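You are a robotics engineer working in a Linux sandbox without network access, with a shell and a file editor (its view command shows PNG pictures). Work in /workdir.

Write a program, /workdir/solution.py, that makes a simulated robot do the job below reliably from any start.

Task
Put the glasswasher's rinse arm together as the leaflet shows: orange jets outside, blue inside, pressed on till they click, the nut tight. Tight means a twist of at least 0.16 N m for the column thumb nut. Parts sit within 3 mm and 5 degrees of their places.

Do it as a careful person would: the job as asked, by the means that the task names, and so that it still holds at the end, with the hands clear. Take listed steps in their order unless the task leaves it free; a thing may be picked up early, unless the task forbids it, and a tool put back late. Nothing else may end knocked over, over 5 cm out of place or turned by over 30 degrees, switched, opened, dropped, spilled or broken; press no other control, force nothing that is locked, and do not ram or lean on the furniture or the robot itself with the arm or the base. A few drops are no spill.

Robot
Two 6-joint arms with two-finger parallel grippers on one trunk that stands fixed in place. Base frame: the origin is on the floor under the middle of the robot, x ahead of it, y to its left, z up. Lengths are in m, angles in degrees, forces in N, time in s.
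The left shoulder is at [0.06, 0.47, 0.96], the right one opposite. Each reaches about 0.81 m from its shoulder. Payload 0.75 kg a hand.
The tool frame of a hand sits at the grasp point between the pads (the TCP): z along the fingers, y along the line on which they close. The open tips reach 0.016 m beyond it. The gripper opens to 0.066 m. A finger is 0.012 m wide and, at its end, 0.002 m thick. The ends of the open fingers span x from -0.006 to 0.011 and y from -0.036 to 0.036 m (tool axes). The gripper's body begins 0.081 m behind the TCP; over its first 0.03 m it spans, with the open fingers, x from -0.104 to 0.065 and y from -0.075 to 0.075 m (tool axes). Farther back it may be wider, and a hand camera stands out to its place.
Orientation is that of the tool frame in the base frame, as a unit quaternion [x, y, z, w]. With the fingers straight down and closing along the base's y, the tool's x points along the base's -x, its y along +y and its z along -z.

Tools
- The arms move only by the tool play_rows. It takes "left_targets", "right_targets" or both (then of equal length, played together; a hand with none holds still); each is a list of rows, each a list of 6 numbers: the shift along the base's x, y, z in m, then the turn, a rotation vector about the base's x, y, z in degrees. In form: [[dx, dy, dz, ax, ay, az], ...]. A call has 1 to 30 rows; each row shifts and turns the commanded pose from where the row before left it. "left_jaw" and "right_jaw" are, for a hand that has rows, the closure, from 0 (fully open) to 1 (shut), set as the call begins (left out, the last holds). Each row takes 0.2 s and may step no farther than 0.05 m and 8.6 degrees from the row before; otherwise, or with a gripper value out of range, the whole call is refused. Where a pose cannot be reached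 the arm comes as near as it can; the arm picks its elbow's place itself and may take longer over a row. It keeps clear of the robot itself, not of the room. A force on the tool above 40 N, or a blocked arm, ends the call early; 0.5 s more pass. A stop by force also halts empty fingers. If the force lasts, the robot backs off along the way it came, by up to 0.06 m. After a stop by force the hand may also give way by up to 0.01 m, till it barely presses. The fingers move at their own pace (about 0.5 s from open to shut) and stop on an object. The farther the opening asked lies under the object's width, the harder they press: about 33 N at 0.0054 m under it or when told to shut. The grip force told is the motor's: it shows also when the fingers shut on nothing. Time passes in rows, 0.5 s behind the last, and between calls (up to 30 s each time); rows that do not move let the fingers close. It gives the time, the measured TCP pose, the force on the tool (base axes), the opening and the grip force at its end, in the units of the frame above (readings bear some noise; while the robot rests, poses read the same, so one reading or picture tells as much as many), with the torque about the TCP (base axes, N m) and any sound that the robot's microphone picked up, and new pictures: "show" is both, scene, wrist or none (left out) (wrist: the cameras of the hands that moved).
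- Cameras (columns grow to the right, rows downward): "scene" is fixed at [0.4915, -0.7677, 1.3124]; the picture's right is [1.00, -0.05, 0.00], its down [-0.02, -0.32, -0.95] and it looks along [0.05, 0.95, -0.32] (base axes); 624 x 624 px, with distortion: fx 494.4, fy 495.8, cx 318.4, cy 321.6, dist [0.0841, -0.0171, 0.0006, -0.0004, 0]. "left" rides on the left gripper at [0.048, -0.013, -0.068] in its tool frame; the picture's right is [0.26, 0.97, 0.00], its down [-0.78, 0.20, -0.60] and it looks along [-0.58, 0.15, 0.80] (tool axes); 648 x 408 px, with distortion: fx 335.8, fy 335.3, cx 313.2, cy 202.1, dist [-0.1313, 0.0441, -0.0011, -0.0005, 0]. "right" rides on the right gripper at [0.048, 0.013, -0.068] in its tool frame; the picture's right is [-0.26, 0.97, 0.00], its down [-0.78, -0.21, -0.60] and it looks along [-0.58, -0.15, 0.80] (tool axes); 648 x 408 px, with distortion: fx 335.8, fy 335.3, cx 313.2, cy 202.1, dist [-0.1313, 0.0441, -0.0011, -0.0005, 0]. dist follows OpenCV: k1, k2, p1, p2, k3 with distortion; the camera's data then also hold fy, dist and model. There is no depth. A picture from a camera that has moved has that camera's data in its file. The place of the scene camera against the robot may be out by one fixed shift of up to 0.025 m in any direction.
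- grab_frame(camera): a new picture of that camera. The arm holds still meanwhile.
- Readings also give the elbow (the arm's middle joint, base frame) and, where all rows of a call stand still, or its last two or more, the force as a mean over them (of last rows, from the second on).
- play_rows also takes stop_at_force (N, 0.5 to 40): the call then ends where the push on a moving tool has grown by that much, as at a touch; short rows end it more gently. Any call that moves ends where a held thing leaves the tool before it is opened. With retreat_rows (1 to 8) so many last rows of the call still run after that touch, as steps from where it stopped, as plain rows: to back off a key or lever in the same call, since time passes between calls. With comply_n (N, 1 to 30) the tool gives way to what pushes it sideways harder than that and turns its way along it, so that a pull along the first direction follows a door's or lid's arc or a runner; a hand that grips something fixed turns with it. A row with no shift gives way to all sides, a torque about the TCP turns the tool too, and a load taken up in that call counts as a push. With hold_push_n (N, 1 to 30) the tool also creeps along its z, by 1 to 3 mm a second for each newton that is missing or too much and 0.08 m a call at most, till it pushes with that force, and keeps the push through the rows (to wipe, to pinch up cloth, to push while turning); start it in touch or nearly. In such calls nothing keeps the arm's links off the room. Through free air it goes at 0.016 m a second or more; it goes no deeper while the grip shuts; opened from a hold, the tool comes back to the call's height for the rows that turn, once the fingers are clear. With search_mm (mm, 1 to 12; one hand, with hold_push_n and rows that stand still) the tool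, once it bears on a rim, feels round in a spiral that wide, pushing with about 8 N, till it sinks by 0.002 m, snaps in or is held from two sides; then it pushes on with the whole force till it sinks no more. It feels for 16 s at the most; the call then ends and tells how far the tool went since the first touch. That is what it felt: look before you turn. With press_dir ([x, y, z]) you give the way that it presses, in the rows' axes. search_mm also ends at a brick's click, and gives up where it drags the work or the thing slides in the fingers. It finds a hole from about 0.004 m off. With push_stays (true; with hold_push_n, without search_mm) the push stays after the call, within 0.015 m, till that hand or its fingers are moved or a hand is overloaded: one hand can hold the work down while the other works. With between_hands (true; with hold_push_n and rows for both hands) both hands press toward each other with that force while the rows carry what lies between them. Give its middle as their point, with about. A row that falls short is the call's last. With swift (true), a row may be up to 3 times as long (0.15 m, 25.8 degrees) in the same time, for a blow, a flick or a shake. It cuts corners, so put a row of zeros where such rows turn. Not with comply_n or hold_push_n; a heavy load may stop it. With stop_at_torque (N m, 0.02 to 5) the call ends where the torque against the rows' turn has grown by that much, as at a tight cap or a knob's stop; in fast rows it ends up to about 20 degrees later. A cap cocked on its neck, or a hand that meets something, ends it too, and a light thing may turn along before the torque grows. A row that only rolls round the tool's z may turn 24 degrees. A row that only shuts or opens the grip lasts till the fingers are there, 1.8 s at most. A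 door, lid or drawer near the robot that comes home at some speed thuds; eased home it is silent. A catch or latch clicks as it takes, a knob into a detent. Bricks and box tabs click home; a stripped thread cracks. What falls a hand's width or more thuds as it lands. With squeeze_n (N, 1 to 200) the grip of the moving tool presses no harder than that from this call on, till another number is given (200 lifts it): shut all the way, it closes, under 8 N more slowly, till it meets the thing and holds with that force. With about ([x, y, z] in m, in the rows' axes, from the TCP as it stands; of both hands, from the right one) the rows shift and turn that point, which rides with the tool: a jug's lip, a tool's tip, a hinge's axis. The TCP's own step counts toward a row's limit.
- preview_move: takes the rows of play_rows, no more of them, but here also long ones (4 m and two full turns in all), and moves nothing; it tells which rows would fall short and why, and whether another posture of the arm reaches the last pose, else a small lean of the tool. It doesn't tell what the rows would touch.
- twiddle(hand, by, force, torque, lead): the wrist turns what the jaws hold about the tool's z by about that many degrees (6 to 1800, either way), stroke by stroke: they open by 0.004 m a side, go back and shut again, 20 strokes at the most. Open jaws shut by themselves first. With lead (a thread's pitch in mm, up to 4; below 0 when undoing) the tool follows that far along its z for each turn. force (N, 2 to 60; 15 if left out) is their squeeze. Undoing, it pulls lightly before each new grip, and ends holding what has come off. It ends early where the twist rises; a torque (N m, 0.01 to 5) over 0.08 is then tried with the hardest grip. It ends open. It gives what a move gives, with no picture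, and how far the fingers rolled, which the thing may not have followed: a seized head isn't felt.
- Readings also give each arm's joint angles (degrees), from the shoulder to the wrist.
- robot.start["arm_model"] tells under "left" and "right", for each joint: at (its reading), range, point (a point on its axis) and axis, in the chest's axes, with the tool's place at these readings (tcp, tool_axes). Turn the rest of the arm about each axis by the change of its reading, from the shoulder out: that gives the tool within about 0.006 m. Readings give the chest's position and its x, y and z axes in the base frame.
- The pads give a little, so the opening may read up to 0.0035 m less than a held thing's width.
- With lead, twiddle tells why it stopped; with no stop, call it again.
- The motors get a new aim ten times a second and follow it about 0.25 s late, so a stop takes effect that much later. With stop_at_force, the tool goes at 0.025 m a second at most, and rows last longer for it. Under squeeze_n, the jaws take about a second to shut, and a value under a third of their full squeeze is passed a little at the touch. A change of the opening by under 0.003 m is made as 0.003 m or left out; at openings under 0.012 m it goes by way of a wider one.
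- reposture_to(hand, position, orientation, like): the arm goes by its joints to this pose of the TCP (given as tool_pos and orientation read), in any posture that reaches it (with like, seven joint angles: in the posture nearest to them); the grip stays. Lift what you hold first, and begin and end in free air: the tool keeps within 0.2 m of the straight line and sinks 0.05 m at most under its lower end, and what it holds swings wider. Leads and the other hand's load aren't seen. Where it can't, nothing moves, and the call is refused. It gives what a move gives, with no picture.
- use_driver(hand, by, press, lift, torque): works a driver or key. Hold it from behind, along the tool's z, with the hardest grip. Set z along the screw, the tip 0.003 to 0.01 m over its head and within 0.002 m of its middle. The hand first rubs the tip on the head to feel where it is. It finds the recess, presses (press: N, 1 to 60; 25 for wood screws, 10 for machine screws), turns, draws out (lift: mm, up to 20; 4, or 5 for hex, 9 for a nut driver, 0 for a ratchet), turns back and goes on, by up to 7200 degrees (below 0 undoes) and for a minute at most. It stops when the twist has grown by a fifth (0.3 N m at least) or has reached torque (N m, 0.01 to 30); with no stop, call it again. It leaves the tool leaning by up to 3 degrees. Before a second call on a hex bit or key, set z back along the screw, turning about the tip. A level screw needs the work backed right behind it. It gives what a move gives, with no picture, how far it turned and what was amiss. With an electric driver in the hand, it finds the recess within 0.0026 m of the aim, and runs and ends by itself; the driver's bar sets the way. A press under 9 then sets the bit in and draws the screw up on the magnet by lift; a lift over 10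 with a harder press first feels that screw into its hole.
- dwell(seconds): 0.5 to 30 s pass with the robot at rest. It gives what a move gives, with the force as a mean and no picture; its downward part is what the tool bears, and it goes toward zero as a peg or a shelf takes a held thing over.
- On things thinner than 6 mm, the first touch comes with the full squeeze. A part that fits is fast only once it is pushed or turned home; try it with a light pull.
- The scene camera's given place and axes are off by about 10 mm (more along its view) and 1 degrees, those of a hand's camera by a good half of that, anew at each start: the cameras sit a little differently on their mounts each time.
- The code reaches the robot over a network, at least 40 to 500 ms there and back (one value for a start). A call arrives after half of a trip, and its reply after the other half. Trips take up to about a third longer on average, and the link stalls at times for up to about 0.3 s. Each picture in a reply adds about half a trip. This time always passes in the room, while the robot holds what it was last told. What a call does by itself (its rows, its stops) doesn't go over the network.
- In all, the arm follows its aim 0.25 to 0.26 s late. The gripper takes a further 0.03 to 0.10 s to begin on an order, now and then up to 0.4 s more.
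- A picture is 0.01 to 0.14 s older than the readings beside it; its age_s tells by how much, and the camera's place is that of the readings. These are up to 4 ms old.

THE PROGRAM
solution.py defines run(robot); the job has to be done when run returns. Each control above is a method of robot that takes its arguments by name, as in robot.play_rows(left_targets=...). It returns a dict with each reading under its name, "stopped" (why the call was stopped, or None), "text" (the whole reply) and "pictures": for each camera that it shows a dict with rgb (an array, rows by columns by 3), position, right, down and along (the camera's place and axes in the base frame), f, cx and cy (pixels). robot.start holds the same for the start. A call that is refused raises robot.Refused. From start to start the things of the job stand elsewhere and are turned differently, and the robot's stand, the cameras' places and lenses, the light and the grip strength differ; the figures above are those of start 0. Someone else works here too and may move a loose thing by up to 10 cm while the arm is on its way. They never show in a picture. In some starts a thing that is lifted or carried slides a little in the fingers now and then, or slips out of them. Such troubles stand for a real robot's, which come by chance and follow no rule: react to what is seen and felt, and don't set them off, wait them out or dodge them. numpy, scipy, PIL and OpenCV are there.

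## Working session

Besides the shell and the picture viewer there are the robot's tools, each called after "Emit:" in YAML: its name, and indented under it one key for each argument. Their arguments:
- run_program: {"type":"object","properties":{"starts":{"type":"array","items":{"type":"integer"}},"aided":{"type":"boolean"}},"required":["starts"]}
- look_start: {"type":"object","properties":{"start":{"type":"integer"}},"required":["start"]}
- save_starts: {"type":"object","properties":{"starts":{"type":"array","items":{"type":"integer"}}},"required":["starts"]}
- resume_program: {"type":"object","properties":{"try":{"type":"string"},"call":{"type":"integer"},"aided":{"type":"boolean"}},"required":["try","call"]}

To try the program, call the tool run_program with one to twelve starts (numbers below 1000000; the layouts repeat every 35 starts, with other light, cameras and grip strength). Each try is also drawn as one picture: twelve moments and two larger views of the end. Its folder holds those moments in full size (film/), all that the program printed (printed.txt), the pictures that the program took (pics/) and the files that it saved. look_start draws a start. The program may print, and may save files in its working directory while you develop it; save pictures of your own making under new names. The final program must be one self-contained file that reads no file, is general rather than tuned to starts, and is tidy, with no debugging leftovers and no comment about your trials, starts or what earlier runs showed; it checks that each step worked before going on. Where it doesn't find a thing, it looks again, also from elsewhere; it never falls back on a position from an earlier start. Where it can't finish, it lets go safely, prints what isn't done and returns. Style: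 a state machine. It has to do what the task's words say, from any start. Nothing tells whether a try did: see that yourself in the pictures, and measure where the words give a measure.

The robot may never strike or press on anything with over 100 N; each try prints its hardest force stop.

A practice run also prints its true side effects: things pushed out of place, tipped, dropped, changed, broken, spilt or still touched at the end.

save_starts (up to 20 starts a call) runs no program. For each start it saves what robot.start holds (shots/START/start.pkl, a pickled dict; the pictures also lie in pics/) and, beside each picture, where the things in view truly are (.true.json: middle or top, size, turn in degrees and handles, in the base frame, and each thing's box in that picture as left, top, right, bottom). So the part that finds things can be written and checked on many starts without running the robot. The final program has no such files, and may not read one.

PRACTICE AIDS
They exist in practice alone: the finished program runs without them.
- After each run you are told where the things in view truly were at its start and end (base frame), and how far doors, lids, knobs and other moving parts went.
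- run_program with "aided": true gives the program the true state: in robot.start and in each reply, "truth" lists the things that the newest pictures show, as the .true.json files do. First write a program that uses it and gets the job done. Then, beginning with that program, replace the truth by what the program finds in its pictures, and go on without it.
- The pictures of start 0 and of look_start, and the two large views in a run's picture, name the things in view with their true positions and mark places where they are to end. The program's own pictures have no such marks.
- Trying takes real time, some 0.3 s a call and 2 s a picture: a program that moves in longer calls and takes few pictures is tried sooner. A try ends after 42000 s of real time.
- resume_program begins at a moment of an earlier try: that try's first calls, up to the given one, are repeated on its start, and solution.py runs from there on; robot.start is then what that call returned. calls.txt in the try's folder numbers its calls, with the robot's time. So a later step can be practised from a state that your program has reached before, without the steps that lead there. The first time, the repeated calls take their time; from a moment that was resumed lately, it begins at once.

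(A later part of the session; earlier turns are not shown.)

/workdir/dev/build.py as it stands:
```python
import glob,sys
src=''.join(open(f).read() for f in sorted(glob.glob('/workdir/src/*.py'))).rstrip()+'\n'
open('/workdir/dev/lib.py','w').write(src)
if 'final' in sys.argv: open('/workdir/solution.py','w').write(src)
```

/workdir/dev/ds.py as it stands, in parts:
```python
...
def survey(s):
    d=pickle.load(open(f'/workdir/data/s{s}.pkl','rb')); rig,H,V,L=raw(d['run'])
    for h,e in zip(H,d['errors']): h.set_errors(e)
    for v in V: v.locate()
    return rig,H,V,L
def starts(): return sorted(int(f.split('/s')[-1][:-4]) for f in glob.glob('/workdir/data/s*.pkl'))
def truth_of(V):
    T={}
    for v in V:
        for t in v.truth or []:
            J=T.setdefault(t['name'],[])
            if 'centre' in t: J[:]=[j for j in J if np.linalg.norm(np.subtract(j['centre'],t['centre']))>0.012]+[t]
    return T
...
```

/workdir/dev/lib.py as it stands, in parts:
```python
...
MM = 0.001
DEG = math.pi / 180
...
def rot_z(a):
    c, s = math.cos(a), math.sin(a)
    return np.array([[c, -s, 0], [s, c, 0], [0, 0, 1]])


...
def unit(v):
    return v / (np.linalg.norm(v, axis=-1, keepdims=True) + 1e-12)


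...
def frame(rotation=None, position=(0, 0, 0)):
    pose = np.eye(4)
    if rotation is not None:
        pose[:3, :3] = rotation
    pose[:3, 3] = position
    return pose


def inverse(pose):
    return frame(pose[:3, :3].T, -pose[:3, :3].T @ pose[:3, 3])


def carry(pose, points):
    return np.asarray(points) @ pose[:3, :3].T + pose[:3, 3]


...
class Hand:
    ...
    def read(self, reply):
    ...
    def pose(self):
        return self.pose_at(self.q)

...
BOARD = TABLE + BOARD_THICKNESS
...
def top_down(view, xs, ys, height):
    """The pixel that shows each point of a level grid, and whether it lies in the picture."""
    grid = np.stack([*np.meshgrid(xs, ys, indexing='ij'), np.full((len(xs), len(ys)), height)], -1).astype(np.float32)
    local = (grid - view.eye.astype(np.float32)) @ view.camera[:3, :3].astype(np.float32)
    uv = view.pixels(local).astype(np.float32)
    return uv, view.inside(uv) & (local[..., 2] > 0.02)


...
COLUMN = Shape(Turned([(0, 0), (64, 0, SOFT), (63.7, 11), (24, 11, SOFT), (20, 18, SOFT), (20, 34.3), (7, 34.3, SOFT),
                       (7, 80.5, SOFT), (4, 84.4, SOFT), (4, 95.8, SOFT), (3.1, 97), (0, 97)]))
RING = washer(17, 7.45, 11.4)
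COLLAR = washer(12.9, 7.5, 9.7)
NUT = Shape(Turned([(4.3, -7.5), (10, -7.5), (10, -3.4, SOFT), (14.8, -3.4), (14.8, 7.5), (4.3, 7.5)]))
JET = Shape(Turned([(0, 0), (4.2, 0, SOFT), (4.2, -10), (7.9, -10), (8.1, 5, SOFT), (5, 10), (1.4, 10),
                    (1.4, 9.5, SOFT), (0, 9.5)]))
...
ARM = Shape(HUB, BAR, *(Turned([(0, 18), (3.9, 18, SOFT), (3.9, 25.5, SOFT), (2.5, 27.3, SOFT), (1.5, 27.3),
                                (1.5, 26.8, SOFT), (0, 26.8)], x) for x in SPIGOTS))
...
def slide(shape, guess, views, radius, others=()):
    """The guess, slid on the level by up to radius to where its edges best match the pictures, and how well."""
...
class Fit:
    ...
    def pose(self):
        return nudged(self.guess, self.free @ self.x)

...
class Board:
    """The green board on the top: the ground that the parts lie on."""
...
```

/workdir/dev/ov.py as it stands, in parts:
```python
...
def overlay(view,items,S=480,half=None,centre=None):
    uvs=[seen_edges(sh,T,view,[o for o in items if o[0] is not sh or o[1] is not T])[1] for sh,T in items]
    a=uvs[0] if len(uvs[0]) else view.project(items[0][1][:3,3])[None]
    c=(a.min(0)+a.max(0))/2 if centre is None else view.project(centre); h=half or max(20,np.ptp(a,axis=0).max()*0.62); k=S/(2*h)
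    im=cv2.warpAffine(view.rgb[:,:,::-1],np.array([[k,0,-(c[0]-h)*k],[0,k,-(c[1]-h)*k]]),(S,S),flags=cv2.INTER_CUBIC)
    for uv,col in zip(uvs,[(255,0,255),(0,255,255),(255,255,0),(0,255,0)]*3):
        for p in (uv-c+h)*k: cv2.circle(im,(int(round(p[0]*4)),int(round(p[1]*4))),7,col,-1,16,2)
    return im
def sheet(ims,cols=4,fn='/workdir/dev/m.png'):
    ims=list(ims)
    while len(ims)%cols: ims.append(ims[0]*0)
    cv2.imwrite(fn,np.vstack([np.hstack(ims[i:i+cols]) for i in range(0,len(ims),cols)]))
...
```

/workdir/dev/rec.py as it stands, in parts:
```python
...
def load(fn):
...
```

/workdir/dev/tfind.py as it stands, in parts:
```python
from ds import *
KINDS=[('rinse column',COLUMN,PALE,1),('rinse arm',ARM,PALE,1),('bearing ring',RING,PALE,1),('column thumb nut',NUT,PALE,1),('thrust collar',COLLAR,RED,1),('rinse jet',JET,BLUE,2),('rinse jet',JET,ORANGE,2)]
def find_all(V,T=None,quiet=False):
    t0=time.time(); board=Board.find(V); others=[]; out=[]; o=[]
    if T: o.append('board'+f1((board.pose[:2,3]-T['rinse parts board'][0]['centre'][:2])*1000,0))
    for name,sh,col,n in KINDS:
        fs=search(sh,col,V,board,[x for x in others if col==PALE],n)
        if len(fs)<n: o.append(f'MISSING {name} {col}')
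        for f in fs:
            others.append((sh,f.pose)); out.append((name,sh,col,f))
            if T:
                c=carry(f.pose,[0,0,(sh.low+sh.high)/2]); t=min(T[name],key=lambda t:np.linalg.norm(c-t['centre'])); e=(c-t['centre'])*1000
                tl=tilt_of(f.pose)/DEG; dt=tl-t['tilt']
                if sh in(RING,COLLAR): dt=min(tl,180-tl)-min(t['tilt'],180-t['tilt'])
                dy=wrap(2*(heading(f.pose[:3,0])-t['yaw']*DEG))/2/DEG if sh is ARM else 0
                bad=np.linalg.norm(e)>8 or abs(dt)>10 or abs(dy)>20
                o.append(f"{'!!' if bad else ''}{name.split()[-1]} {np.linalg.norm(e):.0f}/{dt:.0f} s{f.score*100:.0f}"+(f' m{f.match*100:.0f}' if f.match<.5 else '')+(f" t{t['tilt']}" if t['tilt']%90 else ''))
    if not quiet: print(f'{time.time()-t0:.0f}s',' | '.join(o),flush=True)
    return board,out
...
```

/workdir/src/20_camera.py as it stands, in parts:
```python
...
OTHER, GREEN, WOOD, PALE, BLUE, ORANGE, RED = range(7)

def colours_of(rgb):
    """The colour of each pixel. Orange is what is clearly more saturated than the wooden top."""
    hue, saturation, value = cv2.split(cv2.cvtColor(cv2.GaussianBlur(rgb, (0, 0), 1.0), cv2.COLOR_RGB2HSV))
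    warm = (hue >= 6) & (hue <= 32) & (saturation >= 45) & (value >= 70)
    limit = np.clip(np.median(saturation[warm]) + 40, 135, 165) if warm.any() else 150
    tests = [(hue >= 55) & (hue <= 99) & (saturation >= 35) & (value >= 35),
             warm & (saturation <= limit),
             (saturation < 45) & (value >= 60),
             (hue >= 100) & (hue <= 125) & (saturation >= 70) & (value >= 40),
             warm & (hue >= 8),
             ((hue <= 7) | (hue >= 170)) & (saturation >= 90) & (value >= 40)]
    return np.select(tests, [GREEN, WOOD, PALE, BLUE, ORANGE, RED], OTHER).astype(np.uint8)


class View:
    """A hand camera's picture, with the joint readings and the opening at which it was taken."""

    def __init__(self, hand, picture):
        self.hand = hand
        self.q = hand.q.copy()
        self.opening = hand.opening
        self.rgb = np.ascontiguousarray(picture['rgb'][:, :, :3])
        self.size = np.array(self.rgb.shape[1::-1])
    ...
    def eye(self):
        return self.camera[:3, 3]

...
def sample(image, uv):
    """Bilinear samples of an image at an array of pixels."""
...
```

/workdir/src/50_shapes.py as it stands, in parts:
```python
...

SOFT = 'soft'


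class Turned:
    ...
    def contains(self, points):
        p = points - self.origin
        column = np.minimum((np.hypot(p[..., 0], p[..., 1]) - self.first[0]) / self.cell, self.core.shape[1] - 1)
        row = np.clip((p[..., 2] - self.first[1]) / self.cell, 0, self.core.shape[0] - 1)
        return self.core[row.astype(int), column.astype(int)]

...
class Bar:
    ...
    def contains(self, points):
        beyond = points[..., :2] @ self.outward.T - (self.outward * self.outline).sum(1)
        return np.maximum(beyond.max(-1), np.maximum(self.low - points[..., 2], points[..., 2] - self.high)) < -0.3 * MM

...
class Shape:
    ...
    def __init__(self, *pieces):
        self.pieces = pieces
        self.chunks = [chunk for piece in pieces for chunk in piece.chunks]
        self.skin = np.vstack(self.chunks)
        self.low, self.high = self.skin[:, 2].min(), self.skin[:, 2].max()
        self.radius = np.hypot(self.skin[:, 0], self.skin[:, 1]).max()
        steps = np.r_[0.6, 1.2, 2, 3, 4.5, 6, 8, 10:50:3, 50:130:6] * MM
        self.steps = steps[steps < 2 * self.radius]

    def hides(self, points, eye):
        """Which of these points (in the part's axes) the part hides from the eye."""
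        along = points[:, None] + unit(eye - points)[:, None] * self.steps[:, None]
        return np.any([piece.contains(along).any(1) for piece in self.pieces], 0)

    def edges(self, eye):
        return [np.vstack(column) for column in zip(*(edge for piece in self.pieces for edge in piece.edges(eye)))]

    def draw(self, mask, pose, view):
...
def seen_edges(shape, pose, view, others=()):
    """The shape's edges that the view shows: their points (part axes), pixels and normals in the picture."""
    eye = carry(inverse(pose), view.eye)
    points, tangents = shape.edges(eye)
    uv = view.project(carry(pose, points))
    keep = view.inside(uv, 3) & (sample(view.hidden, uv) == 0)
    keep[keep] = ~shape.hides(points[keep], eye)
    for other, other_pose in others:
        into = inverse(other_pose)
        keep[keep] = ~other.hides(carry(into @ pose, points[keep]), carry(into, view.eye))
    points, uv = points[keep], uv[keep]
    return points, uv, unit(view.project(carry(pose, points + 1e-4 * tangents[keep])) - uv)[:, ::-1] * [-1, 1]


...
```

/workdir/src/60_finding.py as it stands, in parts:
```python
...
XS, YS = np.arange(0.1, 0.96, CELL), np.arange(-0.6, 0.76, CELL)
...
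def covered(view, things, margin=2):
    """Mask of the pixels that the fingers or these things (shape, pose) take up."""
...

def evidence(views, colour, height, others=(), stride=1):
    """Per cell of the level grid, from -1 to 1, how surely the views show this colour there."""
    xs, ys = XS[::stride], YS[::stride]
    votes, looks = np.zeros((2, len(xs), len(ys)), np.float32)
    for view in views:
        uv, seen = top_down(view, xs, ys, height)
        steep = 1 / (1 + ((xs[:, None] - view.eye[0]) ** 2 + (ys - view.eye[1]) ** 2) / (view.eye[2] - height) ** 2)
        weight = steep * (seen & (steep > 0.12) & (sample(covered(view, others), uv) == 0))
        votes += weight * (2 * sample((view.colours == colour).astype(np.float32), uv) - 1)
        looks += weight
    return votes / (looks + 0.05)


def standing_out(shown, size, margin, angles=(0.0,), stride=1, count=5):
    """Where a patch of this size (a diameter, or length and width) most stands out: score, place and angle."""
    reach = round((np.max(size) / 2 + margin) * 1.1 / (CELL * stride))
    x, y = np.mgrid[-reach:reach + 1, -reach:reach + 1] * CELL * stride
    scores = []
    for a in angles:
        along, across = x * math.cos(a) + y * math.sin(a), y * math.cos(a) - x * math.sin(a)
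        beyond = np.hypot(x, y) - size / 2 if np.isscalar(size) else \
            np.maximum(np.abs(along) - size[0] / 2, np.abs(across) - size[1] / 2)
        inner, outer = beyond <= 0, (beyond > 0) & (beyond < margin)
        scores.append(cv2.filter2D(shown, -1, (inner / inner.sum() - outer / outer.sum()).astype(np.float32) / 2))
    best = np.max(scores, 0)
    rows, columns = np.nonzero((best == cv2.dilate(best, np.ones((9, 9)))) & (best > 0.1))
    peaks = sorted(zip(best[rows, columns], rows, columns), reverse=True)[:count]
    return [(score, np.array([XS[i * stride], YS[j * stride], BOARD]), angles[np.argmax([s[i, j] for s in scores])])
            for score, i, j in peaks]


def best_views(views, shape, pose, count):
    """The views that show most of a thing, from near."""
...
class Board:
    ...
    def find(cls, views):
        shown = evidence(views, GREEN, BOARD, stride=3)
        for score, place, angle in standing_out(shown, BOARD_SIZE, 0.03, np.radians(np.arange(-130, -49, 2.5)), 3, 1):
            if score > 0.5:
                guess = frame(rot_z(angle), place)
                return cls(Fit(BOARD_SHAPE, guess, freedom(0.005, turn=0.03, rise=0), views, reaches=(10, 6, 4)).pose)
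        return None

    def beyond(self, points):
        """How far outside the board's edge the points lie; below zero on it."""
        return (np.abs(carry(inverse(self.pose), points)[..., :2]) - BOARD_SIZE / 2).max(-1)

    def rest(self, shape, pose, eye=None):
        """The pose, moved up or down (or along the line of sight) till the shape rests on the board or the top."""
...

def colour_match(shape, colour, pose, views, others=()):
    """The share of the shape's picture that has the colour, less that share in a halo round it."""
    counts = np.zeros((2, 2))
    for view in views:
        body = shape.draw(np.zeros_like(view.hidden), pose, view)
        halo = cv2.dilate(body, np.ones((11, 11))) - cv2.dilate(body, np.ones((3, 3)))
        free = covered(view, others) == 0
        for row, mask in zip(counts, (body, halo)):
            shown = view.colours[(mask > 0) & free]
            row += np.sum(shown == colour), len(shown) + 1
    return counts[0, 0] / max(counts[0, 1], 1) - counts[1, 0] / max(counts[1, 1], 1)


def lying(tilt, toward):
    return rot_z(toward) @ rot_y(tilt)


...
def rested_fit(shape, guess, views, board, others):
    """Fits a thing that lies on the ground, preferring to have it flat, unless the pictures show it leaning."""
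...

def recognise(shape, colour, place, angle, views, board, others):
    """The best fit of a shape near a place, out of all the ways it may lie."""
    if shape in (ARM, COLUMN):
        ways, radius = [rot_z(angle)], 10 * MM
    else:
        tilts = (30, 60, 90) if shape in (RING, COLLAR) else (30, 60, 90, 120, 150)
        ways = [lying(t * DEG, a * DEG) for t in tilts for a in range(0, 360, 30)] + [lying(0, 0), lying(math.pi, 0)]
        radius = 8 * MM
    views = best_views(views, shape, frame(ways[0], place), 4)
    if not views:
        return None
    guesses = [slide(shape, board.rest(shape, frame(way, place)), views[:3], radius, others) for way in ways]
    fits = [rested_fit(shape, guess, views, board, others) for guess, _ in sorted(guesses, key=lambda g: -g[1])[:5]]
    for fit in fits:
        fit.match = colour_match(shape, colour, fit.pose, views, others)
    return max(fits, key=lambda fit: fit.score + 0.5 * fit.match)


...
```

View /workdir/dev/m.png

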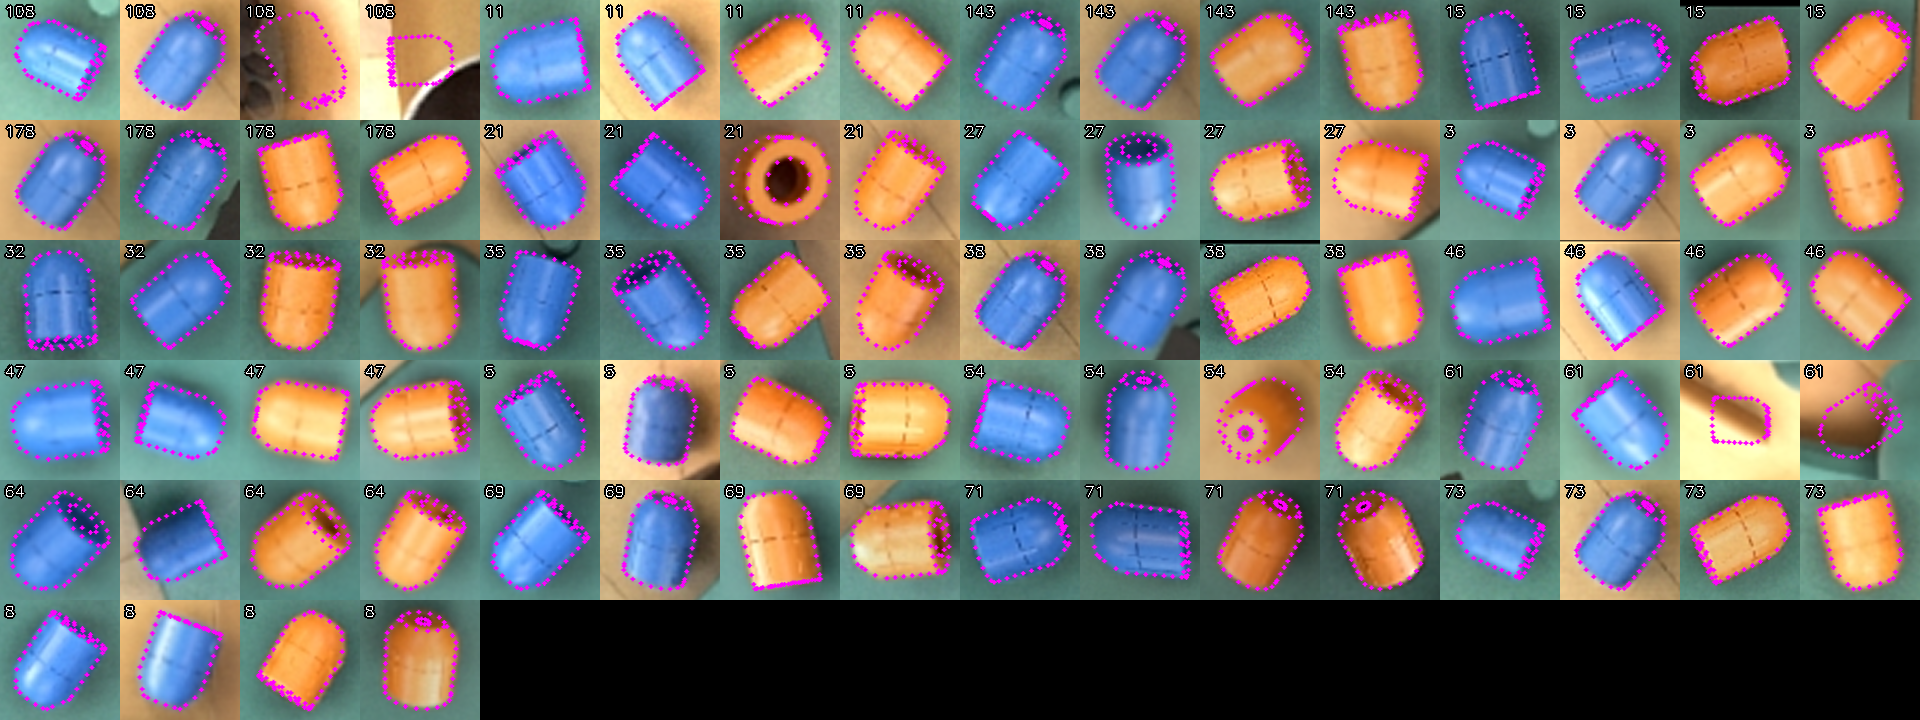

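```bash
cd /workdir && cat > dev/lab.py <<'E'
from ds import *
PAL=np.array([(0,0,0),(0,130,0),(90,130,160),(255,255,255),(255,0,0),(0,165,255),(0,0,255)],np.uint8)
ims=[]
for a in sys.argv[1:]:
    st,k=map(int,a.split(':')); rig,H,V,L=survey(st); v=V[k]; ims+=[cv2.resize(i,None,fx=.72,fy=.72) for i in (v.rgb[:,:,::-1],PAL[v.colours])]
sheet(ims,4)
E
python dev/lab.py 61:14 61:3 61:9 108:14 108:9 69:10 5:14 47:14; python - <<'E'
import sys; sys.path.insert(0,'/workdir/dev')
from ds import *
for st in (3,5,61,108,69,21,64):
    rig,H,V,L=survey(st)
    for h in H:
        g=[np.median(v.rgb[(v.colours==GREEN)],0) for v in V if v.hand is h and (v.colours==GREEN).mean()>0.1]; g=np.array(g); print(st,h.side[0],f1(np.median(g,0),0),f1(np.median(g/g[:,1:2],0),2),f1(g[:,1],0))
E
```

```text
3 l [100 142 130] [0.70 1.00 0.91] [134 143 142 131 158 134 145 153]
3 r [111 154 136] [0.71 1.00 0.88] [154 163 154 153]
5 l [113 160 138] [0.70 1.00 0.86] [152 172 152 161 183 156 160 172]
5 r [118 158 138] [0.76 1.00 0.87] [155 183 167 160 152 156]
61 l [128 172 148] [0.74 1.00 0.86] [178 185 165 164 172 176 136 171]
61 r [120 162 142] [0.74 1.00 0.87] [170 148 170 155]
108 l [144 206 182] [0.70 1.00 0.89] [208 211 222 203 196 202 213 199]
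108 r [118 166 146] [0.71 1.00 0.88] [145 163 169 174]
69 l [104 158 150] [0.66 1.00 0.95] [149 162 152 161 149 161 154 162]
69 r [102 153 146] [0.66 1.00 0.95] [152 165 173 150 154 152]
21 l [76 118 118] [0.64 1.00 1.01] [119 128 105 118 115 118 127]
21 r [94 146 147] [0.65 1.00 1.01] [143 142 149 151]
64 l [95 148 140] [0.65 1.00 0.95] [148 157 136 147 143 151 141 157]
64 r [100 154 147] [0.65 1.00 0.95] [154 155 151]
```

View /workdir/dev/m.png

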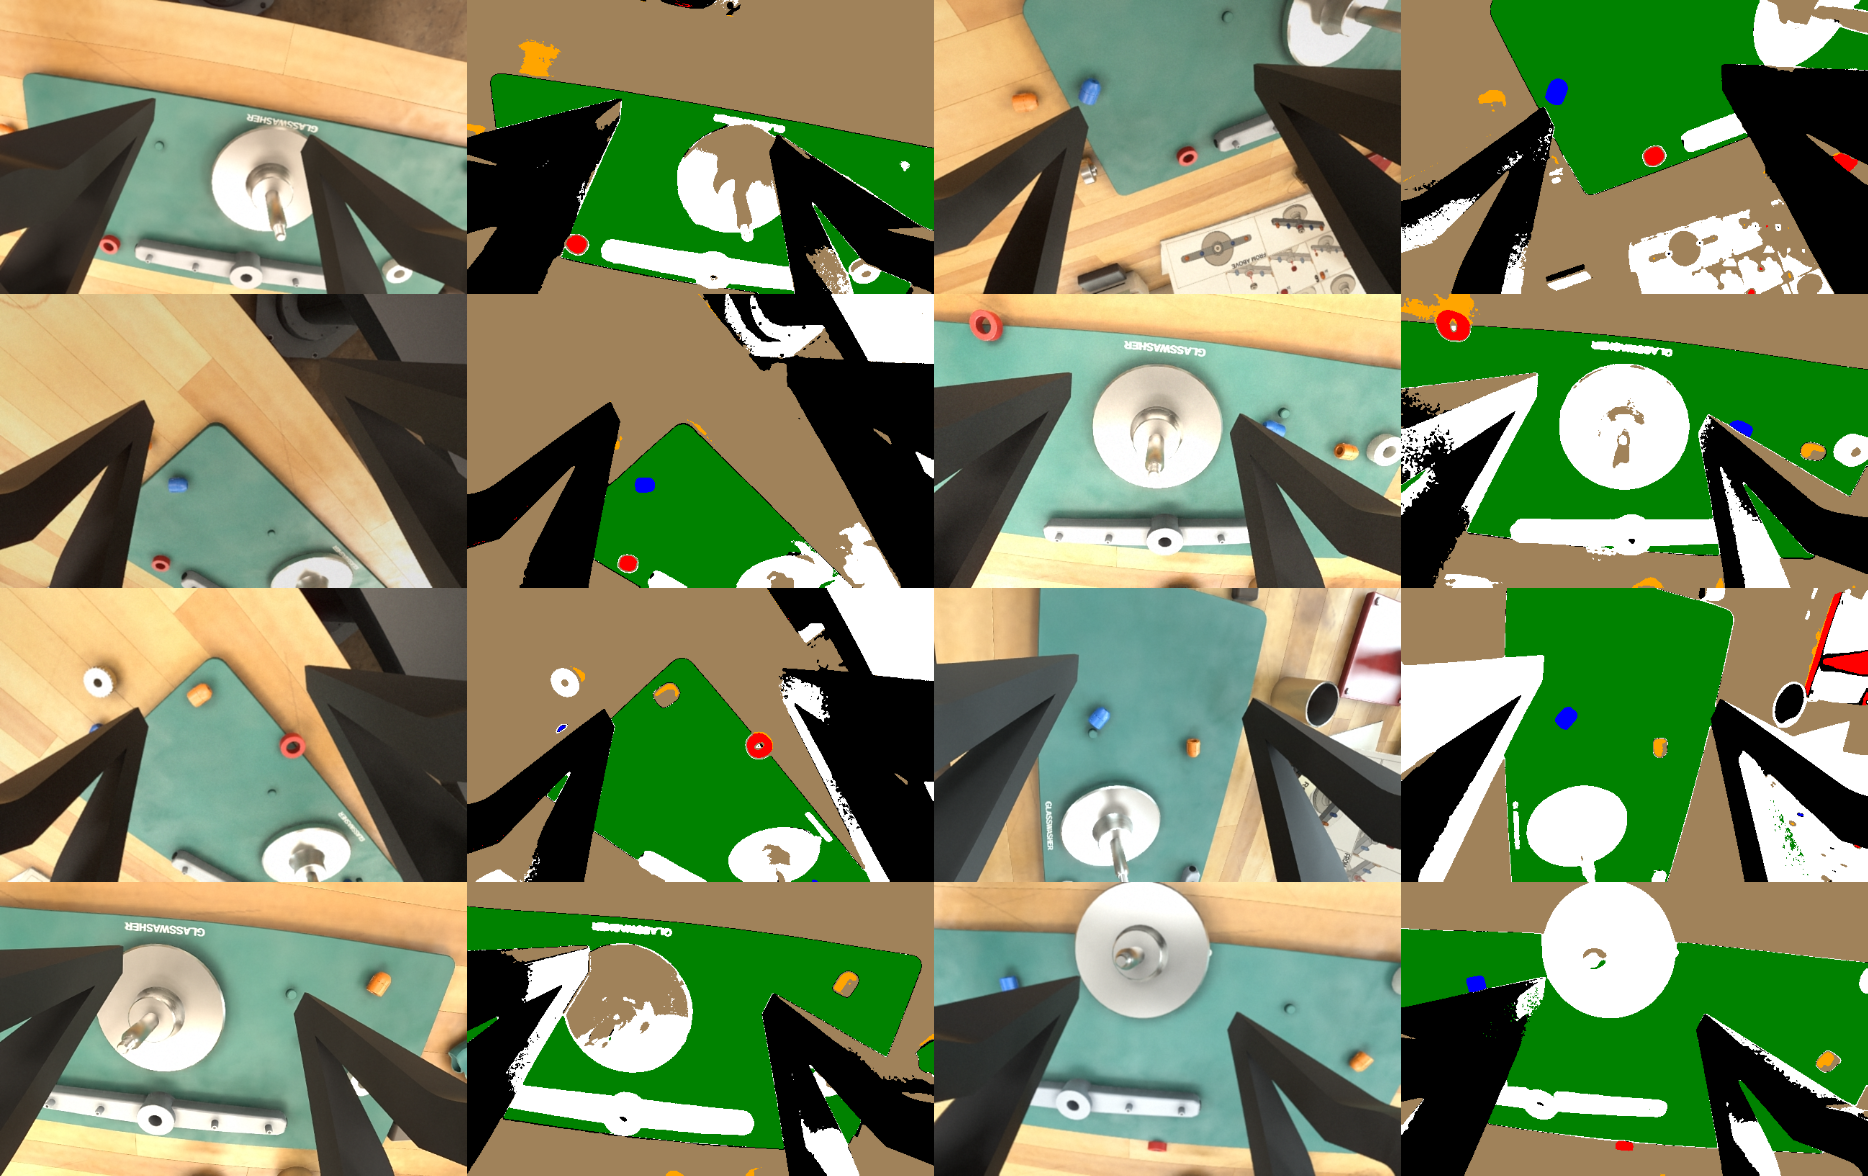

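```bash
cd /workdir && python - <<'E'
s=open('src/20_camera.py').read()
a=s.index('def colours_of'); b=s.index('class View')
s=s[:a]+'''def colours_of(rgb):
    """The colour of each pixel. Warm tones are pale, wood or orange by their saturation against the top's."""
    hue, saturation, value = cv2.split(cv2.cvtColor(cv2.GaussianBlur(rgb, (0, 0), 1.0), cv2.COLOR_RGB2HSV))
    warm = (hue >= 7) & (hue <= 32) & (value >= 70)
    wood = np.median(np.r_[saturation[warm & (saturation > 60)][::20], np.full(100, 105)])
    tests = {GREEN: (hue >= 55) & (hue <= 99) & (saturation >= 35) & (value >= 35),
             PALE: (saturation < 0.55 * wood) & (value >= 60),
             WOOD: warm & (saturation <= wood + 38),
             ORANGE: warm,
             BLUE: (hue >= 100) & (hue <= 125) & (saturation >= 70) & (value >= 40),
             RED: ((hue < 7) | (hue >= 170)) & (saturation >= 90) & (value >= 40)}
    return np.select(list(tests.values()), list(tests), OTHER).astype(np.uint8)


'''+s[b:]
open('src/20_camera.py','w').write(s)
s=open('src/60_finding.py').read()
a=s.index('def evidence'); b=s.index('def standing_out')
s=s[:a]+'''def evidence(views, colours, height, others=(), stride=1):
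    """Per cell of the level grid, from -1 to 1, how surely the views show one of these colours there.

    On the finest grid, which is for small parts, only what differs from its surroundings counts.
    """
    xs, ys = XS[::stride], YS[::stride]
    votes, looks = np.zeros((2, len(xs), len(ys)), np.float32)
    for view in views:
        uv, seen = top_down(view, xs, ys, height)
        shown = sample(np.isin(view.colours, colours).astype(np.float32), uv)
        if stride == 1:
            rgb = sample(view.rgb, uv)
            shown *= np.clip(cv2.absdiff(rgb, cv2.medianBlur(rgb, 29)).max(2) / np.float32(25) - 0.6, 0, 1)
        steep = 1 / (1 + ((xs[:, None] - view.eye[0]) ** 2 + (ys - view.eye[1]) ** 2) / (view.eye[2] - height) ** 2)
        weight = steep * (seen & (steep > 0.12) & (sample(covered(view, others), uv) == 0))
        votes += weight * (2 * shown - 1)
        looks += weight
    return votes / (looks + 0.05)


'''+s[b:]
s=s.replace("evidence(views, GREEN, BOARD, stride=3)","evidence(views, (GREEN,), BOARD, stride=3)")
a=s.index('def colour_match'); b=s.index('def lying')
s=s[:a]+s[b:]
a=s.index('def recognise')
s=s[:a]+'''def recognise(shape, place, angle, views, board, others):
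    """The best fit of a shape near a place, out of all the ways it may lie."""
    tilts = {ARM: (), COLUMN: (10,), RING: (30, 60, 90), COLLAR: (30, 60, 90)}.get(shape, (30, 60, 90, 120, 150))
    ways = [rot_z(angle)] + [lying(t * DEG, a * DEG) for t in tilts for a in range(0, 360, 30)]
    ways += [lying(math.pi, 0)] if shape in (NUT, JET) else []
    views = best_views(views, shape, frame(ways[0], place), 4)
    if not views:
        return None
    guesses = [slide(shape, board.rest(shape, frame(way, place)), views[:3], 10 * MM, others) for way in ways]
    guesses = [guesses[0]] + sorted(guesses[1:], key=lambda g: -g[1])[:4]
    return max((rested_fit(shape, guess, views, board, others) for guess, _ in guesses), key=lambda fit: fit.score)


# How each kind of part stands out from above: size of its patch, margin round it, height, angles to try, stride.
PATCHES = {COLUMN: (0.124, 0.02, 0.922, (0.0,), 2), ARM: ((0.28, 0.028), 0.014, 0.926, np.radians(range(0, 180, 4)), 2),
           RING: (0.032, 0.012, 0.918, (0.0,), 1), NUT: (0.028, 0.012, 0.918, (0.0,), 1),
           COLLAR: (0.026, 0.012, 0.915, (0.0,), 1), JET: (0.019, 0.012, 0.915, (0.0,), 1)}
LOOK_ALIKE = {RING: NUT, NUT: RING}
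SURE = 0.6


def search(shape, colours, views, board, others=(), wanted=1):
    """Fits of the things of this shape and colour that the views show on or near the board, the likeliest first."""
    size, margin, height, angles, stride = PATCHES[shape]
    shown = evidence(views, colours, height, others, stride)
    peaks = [peak for peak in standing_out(shown, size, margin, angles, stride, 30) if board.beyond(peak[1]) < 0.18]
    found = []
    for _, place, angle in sorted(peaks, key=lambda p: max(0, 2 * board.beyond(p[1])) - p[0])[:wanted + 5]:
        fit = recognise(shape, place, angle, views, board, others)
        if fit is None or fit.score < 0.75 * SURE or any(np.linalg.norm((f.pose - fit.pose)[:3, 3]) < 0.012 for f in found):
            continue
        rival = shape in LOOK_ALIKE and recognise(LOOK_ALIKE[shape], place, angle, views, board, others)
        if not rival or rival.score < fit.score:
            found.append(fit)
        if sum(fit.score > SURE for fit in found) >= wanted:
            break
    return sorted(found, key=lambda fit: -fit.score)[:wanted]


'''
open('src/60_finding.py','w').write(s)
s=open('dev/tfind.py').read()
s=s.replace("KINDS=[('rinse column',COLUMN,PALE,1),('rinse arm',ARM,PALE,1),('bearing ring',RING,PALE,1),('column thumb nut',NUT,PALE,1),('thrust collar',COLLAR,RED,1),('rinse jet',JET,BLUE,2),('rinse jet',JET,ORANGE,2)]",
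"KINDS=[('rinse column',COLUMN,(PALE,),1),('rinse arm',ARM,(PALE,),1),('bearing ring',RING,(PALE,),1),('thrust collar',COLLAR,(RED,),1),('rinse jet',JET,(BLUE,),2),('rinse jet',JET,(ORANGE,WOOD),2),('column thumb nut',NUT,(PALE,WOOD,OTHER),1)]")
s=s.replace("[x for x in others if col==PALE]","others").replace("+(f' m{f.match*100:.0f}' if f.match<.5 else '')","").replace("np.linalg.norm(e)>8","np.linalg.norm(e)>13")
open('dev/tfind.py','w').write(s)
E
python dev/build.py; (python dev/tfind.py 3 5 8 11 15 21 27 32 35 38 46 > /tmp/a.txt &  python dev/tfind.py 47 54 61 64 69 71 73 108 143 178 > /tmp/b.txt; wait); cat /tmp/a.txt /tmp/b.txt | sed 's/board[^|]*|//; s/ [0-9]*\/0 / /g'
```

```text
3 27s  column s78 | arm s77 | ring s93 | collar s88 | jet s84 | jet s81 | jet s85 | jet s85 | nut s82
5 29s  column s73 | arm s76 | ring s92 | collar s92 | jet s86 | jet s83 | jet s89 | jet s82 | nut s80
8 29s  column s71 | arm 12/1 s76 t6 | ring s90 | collar s91 | jet s86 | jet s80 | jet s85 | jet s83 | nut s75
11 27s  column s71 | arm s80 | ring s83 | collar s91 | jet s89 | jet s89 | jet s83 | jet s80 | nut s72
15 27s  column s77 | arm s79 | ring 3/-1 s91 t31 | collar s90 | jet s87 | jet s83 | jet s88 | jet s84 | nut s86
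21 30s  column s77 | arm s79 | ring s89 | collar s88 | jet s85 | jet s78 | jet 6/-0 s89 | jet s78 | nut s78
27 40s  column s68 | arm s81 | ring s94 | collar s89 | jet s86 | jet s83 | jet s85 | jet s75 | MISSING column thumb nut (3, 2, 0)
32 27s  column s65 t10 | arm s77 | ring 4/-1 s87 t32 | collar s91 | jet s81 | jet s78 | jet s84 | jet s82 | nut s73
35 30s  column s76 | arm 3/-1 s82 t1 | ring s95 | collar 3/2 s81 t47 | jet s84 | jet s80 | jet s88 | jet s84 | nut s76
38 30s  column s72 | arm s78 | ring s92 | collar s87 | jet s85 | jet s78 | jet s86 | jet s80 | nut s84
46 24s  column s73 | arm s80 | ring s87 | collar s91 | jet s89 | jet s86 | jet s82 | jet s82 | nut s72
47 30s  column s76 | arm s79 | ring s88 | collar 6/1 s77 t36 | jet s81 | jet s78 | jet s86 | jet s80 | nut 8/-1 s80 t29
54 30s  column s79 | arm s81 | ring s93 | collar s89 | jet s80 | jet s75 | jet s86 | jet s85 | nut s78
61 43s  column s74 | arm s79 | ring s93 | collar s92 | jet s84 | jet s81 | jet s87 | jet s83 | !!nut 114/90 s53
64 26s  column s75 | arm s78 | ring s93 | collar 1/1 s80 t45 | jet s82 | jet s76 | jet s83 | jet s82 | nut s78
69 28s  column s71 | arm s79 | ring s93 | collar 3/1 s86 t50 | jet s81 | jet s79 | jet s88 | jet s88 | nut s80
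71 27s  column s79 | arm s80 | ring 9/-1 s91 t37 | collar s94 | jet s82 | jet s78 | jet s92 | jet s88 | nut s76
73 25s  column s76 | arm s77 | ring s90 | collar s91 | jet s83 | jet s77 | jet s87 | jet s85 | nut s83
108 23s  column s65 | arm s82 | ring s86 | collar s89 | jet s82 | jet s81 | jet s85 | jet s83 | nut s82
143 26s  column s75 | arm s79 | ring s93 | collar s91 | jet s82 | jet s76 | jet s83 | jet s82 | nut s77
178 30s  column s74 | arm s77 | ring s95 | collar s80 | jet s83 | jet s74 | jet s87 | jet s84 | nut s79
```

```bash
cd /workdir && cat > dev/tnut.py <<'E'
from ds import *
import cProfile,pstats
ims=[]
for st in (27,61):
    rig,H,V,L=survey(st); T=truth_of(V); t=T['column thumb nut'][0]; print(t); b,found=pickle.load(open(f'data/found{st}.pk','rb')); board=Board(b)
    SH={'rinse column':COLUMN,'rinse arm':ARM,'bearing ring':RING,'thrust collar':COLLAR,'rinse jet':JET}; others=[(SH[n],p) for n,c,p in found if n in SH]
    ev=evidence(V,(PALE,WOOD,OTHER),0.918,others); pk=[p for p in standing_out(ev,0.028,0.012,count=30) if board.beyond(p[1])<0.18]
    print([(round(float(s),2),f1(p[:2],3)) for s,p,a in pk[:8]])
    pr=cProfile.Profile(); pr.enable(); f=recognise(NUT,np.array(t['centre']),0,V,board,others); pr.disable(); print(f.score,f.pose[:3,2:].T, recognise(RING,np.array(t['centre']),0,V,board,others).score)
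    ims+=[overlay(v,[(NUT,f.pose)],S=300,half=45) for v in f.views]; ims+=[ims[0]*0]*(4-len(f.views))
    ims.append(cv2.cvtColor(cv2.resize(((ev[::-1,::-1]+1)*127).astype(np.uint8)[80:380,150:560],(300,300)),8))
sheet(ims,5); pstats.Stats(pr).sort_stats('cumtime').print_stats(14)
E
python dev/tnut.py | grep -v '^$' | cut -c1-250
```

```text
{'name': 'column thumb nut', 'centre': [0.363, -0.174, 0.907], 'size': [0.03, 0.03, 0.015], 'yaw': -51.0, 'tilt': 0, 'foot_top_z': [0.9, 0.915]}
[(0.51, '[0.260 0.288]'), (0.51, '[0.410 0.478]'), (0.42, '[0.562 0.436]'), (0.41, '[0.494 -0.002]'), (0.41, '[0.308 0.552]'), (0.4, '[0.766 -0.104]'), (0.4, '[0.516 0.292]'), (0.4, '[0.760 0.194]')]
0.7733276645281766 [[ 0.    0.    1.  ]
 [ 0.36 -0.18  0.91]] 0.3649065025717413
{'name': 'column thumb nut', 'centre': [0.571, -0.118, 0.914], 'size': [0.03, 0.03, 0.015], 'yaw': 178.0, 'tilt': 90, 'foot_top_z': [0.896, 0.933]}
[(0.51, '[0.566 0.604]'), (0.44, '[0.278 -0.222]'), (0.42, '[0.606 -0.008]'), (0.4, '[0.560 0.564]'), (0.4, '[0.614 0.512]'), (0.39, '[0.482 0.360]'), (0.39, '[0.570 0.476]'), (0.39, '[0.416 0.416]')]
0.7656346160392908 [[-0.06 -1.    0.  ]
 [ 0.57 -0.13  0.91]] 0.6214386361236375
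         430733 function calls (430150 primitive calls) in 2.712 seconds
   Ordered by: cumulative time
   List reduced from 185 to 14 due to restriction <14>
   ncalls  tottime  percall  cumtime  percall filename:lineno(function)
        1    0.001    0.001    2.712    2.712 /workdir/dev/lib.py:993(recognise)
      446    0.088    0.000    1.900    0.004 /workdir/dev/lib.py:784(seen_edges)
  953/373    0.001    0.000    1.379    0.004 {built-in method builtins.max}
        6    0.000    0.000    1.378    0.230 /workdir/dev/lib.py:1003(<genexpr>)
        5    0.000    0.000    1.378    0.276 /workdir/dev/lib.py:977(rested_fit)
       15    0.001    0.000    1.370    0.091 /workdir/dev/lib.py:819(__init__)
       62    0.060    0.001    1.310    0.021 /workdir/dev/lib.py:798(slide)
     4014    0.207    0.000    1.215    0.000 /workdir/dev/lib.py:742(hides)
      325    0.005    0.000    1.206    0.004 /workdir/dev/lib.py:832(matches)
       50    0.013    0.000    1.092    0.022 /workdir/dev/lib.py:840(improve)
     5798    0.522    0.000    0.624    0.000 /workdir/dev/lib.py:674(contains)
    20844    0.350    0.000    0.350    0.000 {method 'reduce' of 'numpy.ufunc' objects}
      446    0.009    0.000    0.311    0.001 /workdir/dev/lib.py:747(edges)
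     2382    0.050    0.000    0.308    0.000 /workdir/dev/lib.py:243(project)
```

View /workdir/dev/m.png

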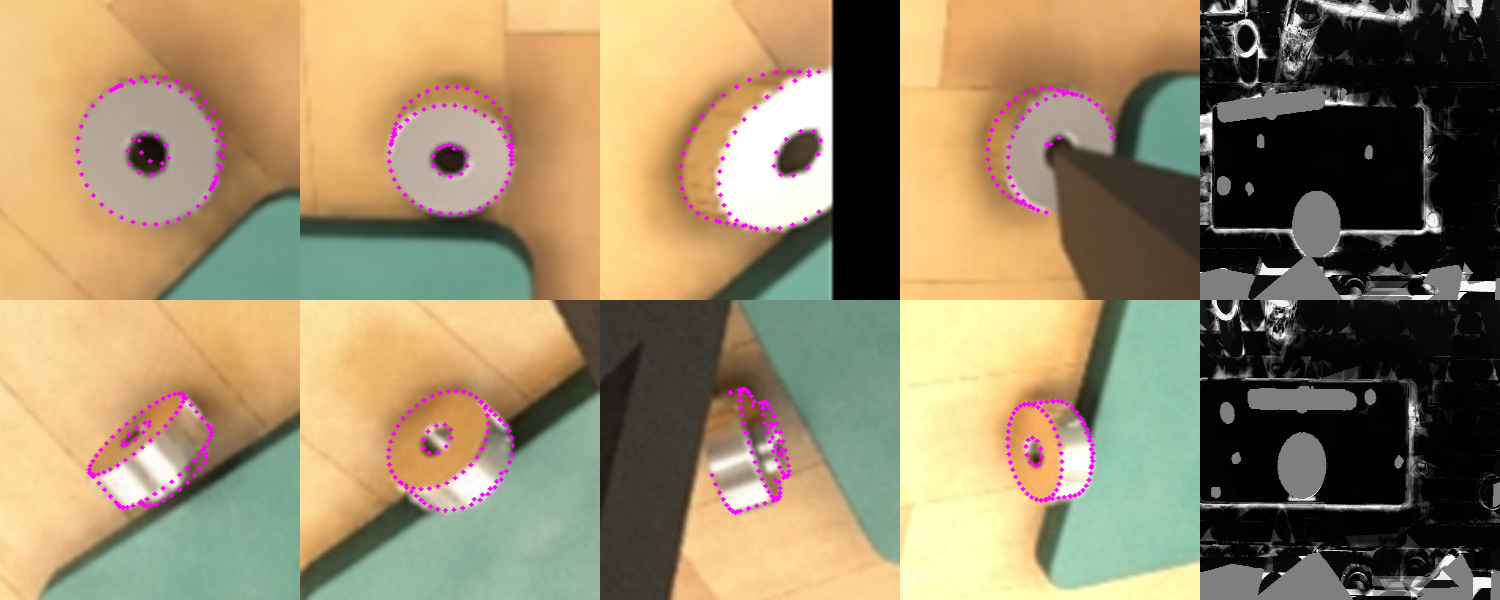

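```bash
cd /workdir && python - <<'E'
s=open('src/60_finding.py').read()
s=s.replace('"""Per cell of the level grid, from -1 to 1, how surely the views show one of these colours there.','"""Per cell of the level grid, the share of the views that show one of these colours there.')
s=s.replace("votes += weight * (2 * shown - 1)","votes += weight * shown")
s=s.replace(".astype(np.float32) / 2))",".astype(np.float32)))")
s=s.replace("def evidence(views, colours, height, others=(), stride=1):","def evidence(views, colours, height, others=(), stride=1):")
open('src/60_finding.py','w').write(s)
s=open('src/50_shapes.py').read()
s=s.replace('''        along = points[:, None] + unit(eye - points)[:, None] * self.steps[:, None]
        return np.any([piece.contains(along).any(1) for piece in self.pieces], 0)
''','''        along = points[:, None] + unit(eye - points)[:, None] * self.steps[:, None]
        near = np.all((along > self.box[0]) & (along < self.box[1]), -1)
        if near.any():
            near[near] = np.any([piece.contains(along[near]) for piece in self.pieces], 0)
        return near.any(1)
''')
s=s.replace('''        self.low, self.high = self.skin[:, 2].min(), self.skin[:, 2].max()
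        self.radius = np.hypot(self.skin[:, 0], self.skin[:, 1]).max()
        steps = np.r_[0.6, 1.2, 2, 3, 4.5, 6, 8, 10:50:3, 50:130:6] * MM
        self.steps = steps[steps < 2 * self.radius]
''','''        self.box = self.skin.min(0), self.skin.max(0)
        self.low, self.high = self.box[0][2], self.box[1][2]
        self.radius = np.hypot(self.skin[:, 0], self.skin[:, 1]).max()
''')
s=s.replace("unit(eye - points)[:, None] * self.steps[:, None]","unit(eye - points)[:, None] * SIGHT_STEPS[:, None]")
s=s.replace("SOFT = 'soft'\n","SOFT = 'soft'\nSIGHT_STEPS = np.r_[0.6, 1.2, 2, 3, 4.5, 6, 8, 10:50:3, 50:130:6] * MM\n")
s=s.replace('''        into = inverse(other_pose)
        keep[keep] = ~other.hides(carry(into @ pose, points[keep]), carry(into, view.eye))
''','''        if np.linalg.norm((other_pose - pose)[:2, 3]) < shape.radius + other.radius + 0.05:
            into = inverse(other_pose)
            keep[keep] = ~other.hides(carry(into @ pose, points[keep]), carry(into, view.eye))
''')
open('src/50_shapes.py','w').write(s)
E
sed -i 's/NUT,(PALE,WOOD,OTHER),1/NUT,(PALE,),1/' dev/tfind.py
python dev/build.py; (python dev/tfind.py 3 5 8 11 15 21 27 32 35 38 46 > /tmp/a.txt &  python dev/tfind.py 47 54 61 64 69 71 73 108 143 178 > /tmp/b.txt; wait); cat /tmp/a.txt /tmp/b.txt | sed 's/board[^|]*|//; s/ [0-9]*\/0 / /g; s/ | / /g'
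```

```text
3 19s  column s78 arm s77 ring s93 collar s88 jet s84 jet s81 jet s85 jet s85 nut s82
5 21s  column s73 arm s76 ring s92 collar s92 jet s86 jet s83 jet s89 jet s82 nut s80
8 19s  column s71 arm 12/1 s76 t6 ring s90 collar s91 jet s86 jet s80 jet s85 jet s83 nut s75
11 21s  column s71 arm s80 ring s83 collar s91 jet s89 jet s89 jet s83 jet s80 nut s72
15 23s  column s77 arm s79 ring 3/-1 s91 t31 collar s90 jet s87 jet s83 jet s88 jet s84 nut s86
21 26s  column s77 arm s79 ring s89 collar s88 jet s85 jet s78 jet 6/-0 s89 jet s86 nut s78
27 25s  column s68 arm s81 ring s94 collar s89 jet s86 jet s83 jet s85 !!jet s63 nut s77
32 20s  column s65 t10 arm s77 ring 4/-1 s87 t32 collar s91 jet s81 jet s78 jet s84 jet s82 nut s73
35 24s  column s76 arm 3/-1 s82 t1 ring s94 collar 3/2 s81 t47 jet s84 jet s80 jet s88 jet s83 nut s76
38 18s  column s72 arm s78 ring s92 collar s87 jet s85 jet s78 jet s86 jet s80 nut s84
46 23s  column s73 arm s80 ring s87 collar s91 jet s89 jet s86 jet s82 jet s82 nut s72
47 17s  column s76 arm s79 ring s88 collar 6/1 s77 t36 jet s81 jet s78 jet s86 jet s80 nut 8/-1 s80 t29
54 22s  column s79 arm s81 ring s93 collar s89 jet s80 jet s75 jet s86 jet s85 nut s78
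61 25s  column s74 arm s79 ring s93 collar s92 jet s84 jet s81 jet s87 !!jet s48 nut s77
64 21s  column s75 arm s78 ring s93 collar 1/1 s80 t45 jet s82 jet s76 jet s83 jet s82 nut s78
69 23s  column s71 arm s79 ring s93 collar 3/1 s86 t50 jet s81 jet s79 jet s88 jet s88 nut s80
71 23s  column s79 arm s80 ring 9/-1 s91 t37 collar s94 jet s82 jet s78 jet s92 jet s88 nut s76
73 22s  column s76 arm s77 ring s90 collar s91 jet s83 jet s77 jet s87 jet s85 nut s83
108 22s  column s65 arm s82 ring s86 collar s89 jet s82 jet s81 jet s85 jet s83 nut s82
143 20s  column s75 arm s79 ring s93 collar s91 jet s82 jet s76 jet s83 jet s82 nut s77
178 21s  column s74 arm s77 ring s95 collar s80 jet s83 jet s74 jet s87 jet s84 nut s79
```

```bash
cd /workdir && cat > dev/trank.py <<'E'
from ds import *
SH={'rinse column':COLUMN,'rinse arm':ARM,'bearing ring':RING,'thrust collar':COLLAR,'rinse jet':JET}
for st in starts():
    rig,H,V,L=survey(st); T=truth_of(V); b,found=pickle.load(open(f'data/found{st}.pk','rb')); board=Board(b); o=[]
    others=[(SH[n],p) for n,c,p in found if n in ('rinse column','rinse arm')]
    for name,cols,size in (('rinse jet',(ORANGE,),0.019),('column thumb nut',(PALE,),0.028)):
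        ev=evidence(V,cols,0.915,others); pk=[p for p in standing_out(ev,size,0.012,count=30) if board.beyond(p[1])<0.18]
        pk=sorted(pk, key=lambda p: max(0, 2 * board.beyond(p[1])) - p[0])[:5]
        tt=[t['centre'][:2] for t in T[name]+(T['bearing ring'] if size>0.02 else [])]
        o.append(' '.join(('*' if np.linalg.norm(np.array(tt)-p[:2],axis=1).min()<0.018 else '')+f'{s*100:.0f}' for s,p,a in pk))
    print(st,' | '.join(o),flush=True)
E
python dev/trank.py
```

```text
3 *49 *48 16 12 11 | *84 65 *54 45 25
5 *52 *42 42 22 39 | *63 *63 63 27 24
8 *80 *75 22 48 15 | *63 *53 61 47 34
11 *68 *36 26 20 25 | 76 *53 *51 37 27
15 *77 *68 13 13 17 | *83 *59 65 28 32
21 *83 *61 18 14 14 | *61 60 *49 43 41
27 *63 *51 29 12 37 | *79 *55 64 48 39
32 *77 *72 11 14 25 | *70 66 *52 45 25
35 *75 *57 22 13 24 | *57 *54 41 37 26
38 *70 *64 10 10 12 | *85 67 *54 54 32
46 *75 *43 23 16 18 | 79 *53 *47
47 *55 *49 19 22 16 | *65 62 *51 54 31
54 *60 *51 37 34 22 | *58 66 *40 33 33
61 *41 47 47 43 *40 | 61 *47 *42 *33 30
64 *76 *58 17 17 16 | *54 59 *49 38 29
69 *72 *54 39 18 28 | *62 63 *53 49 30
71 *77 *75 45 17 16 | *66 *55 62 50 34
73 *54 *51 39 12 13 | *84 *57 66 37
108 *44 54 63 *38 38 | *84 *58 62 26 26
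143 *72 *67 16 11 18 | *86 64 *54 55 31
178 *53 *51 11 12 12 | *85 67 *58 25 31
```

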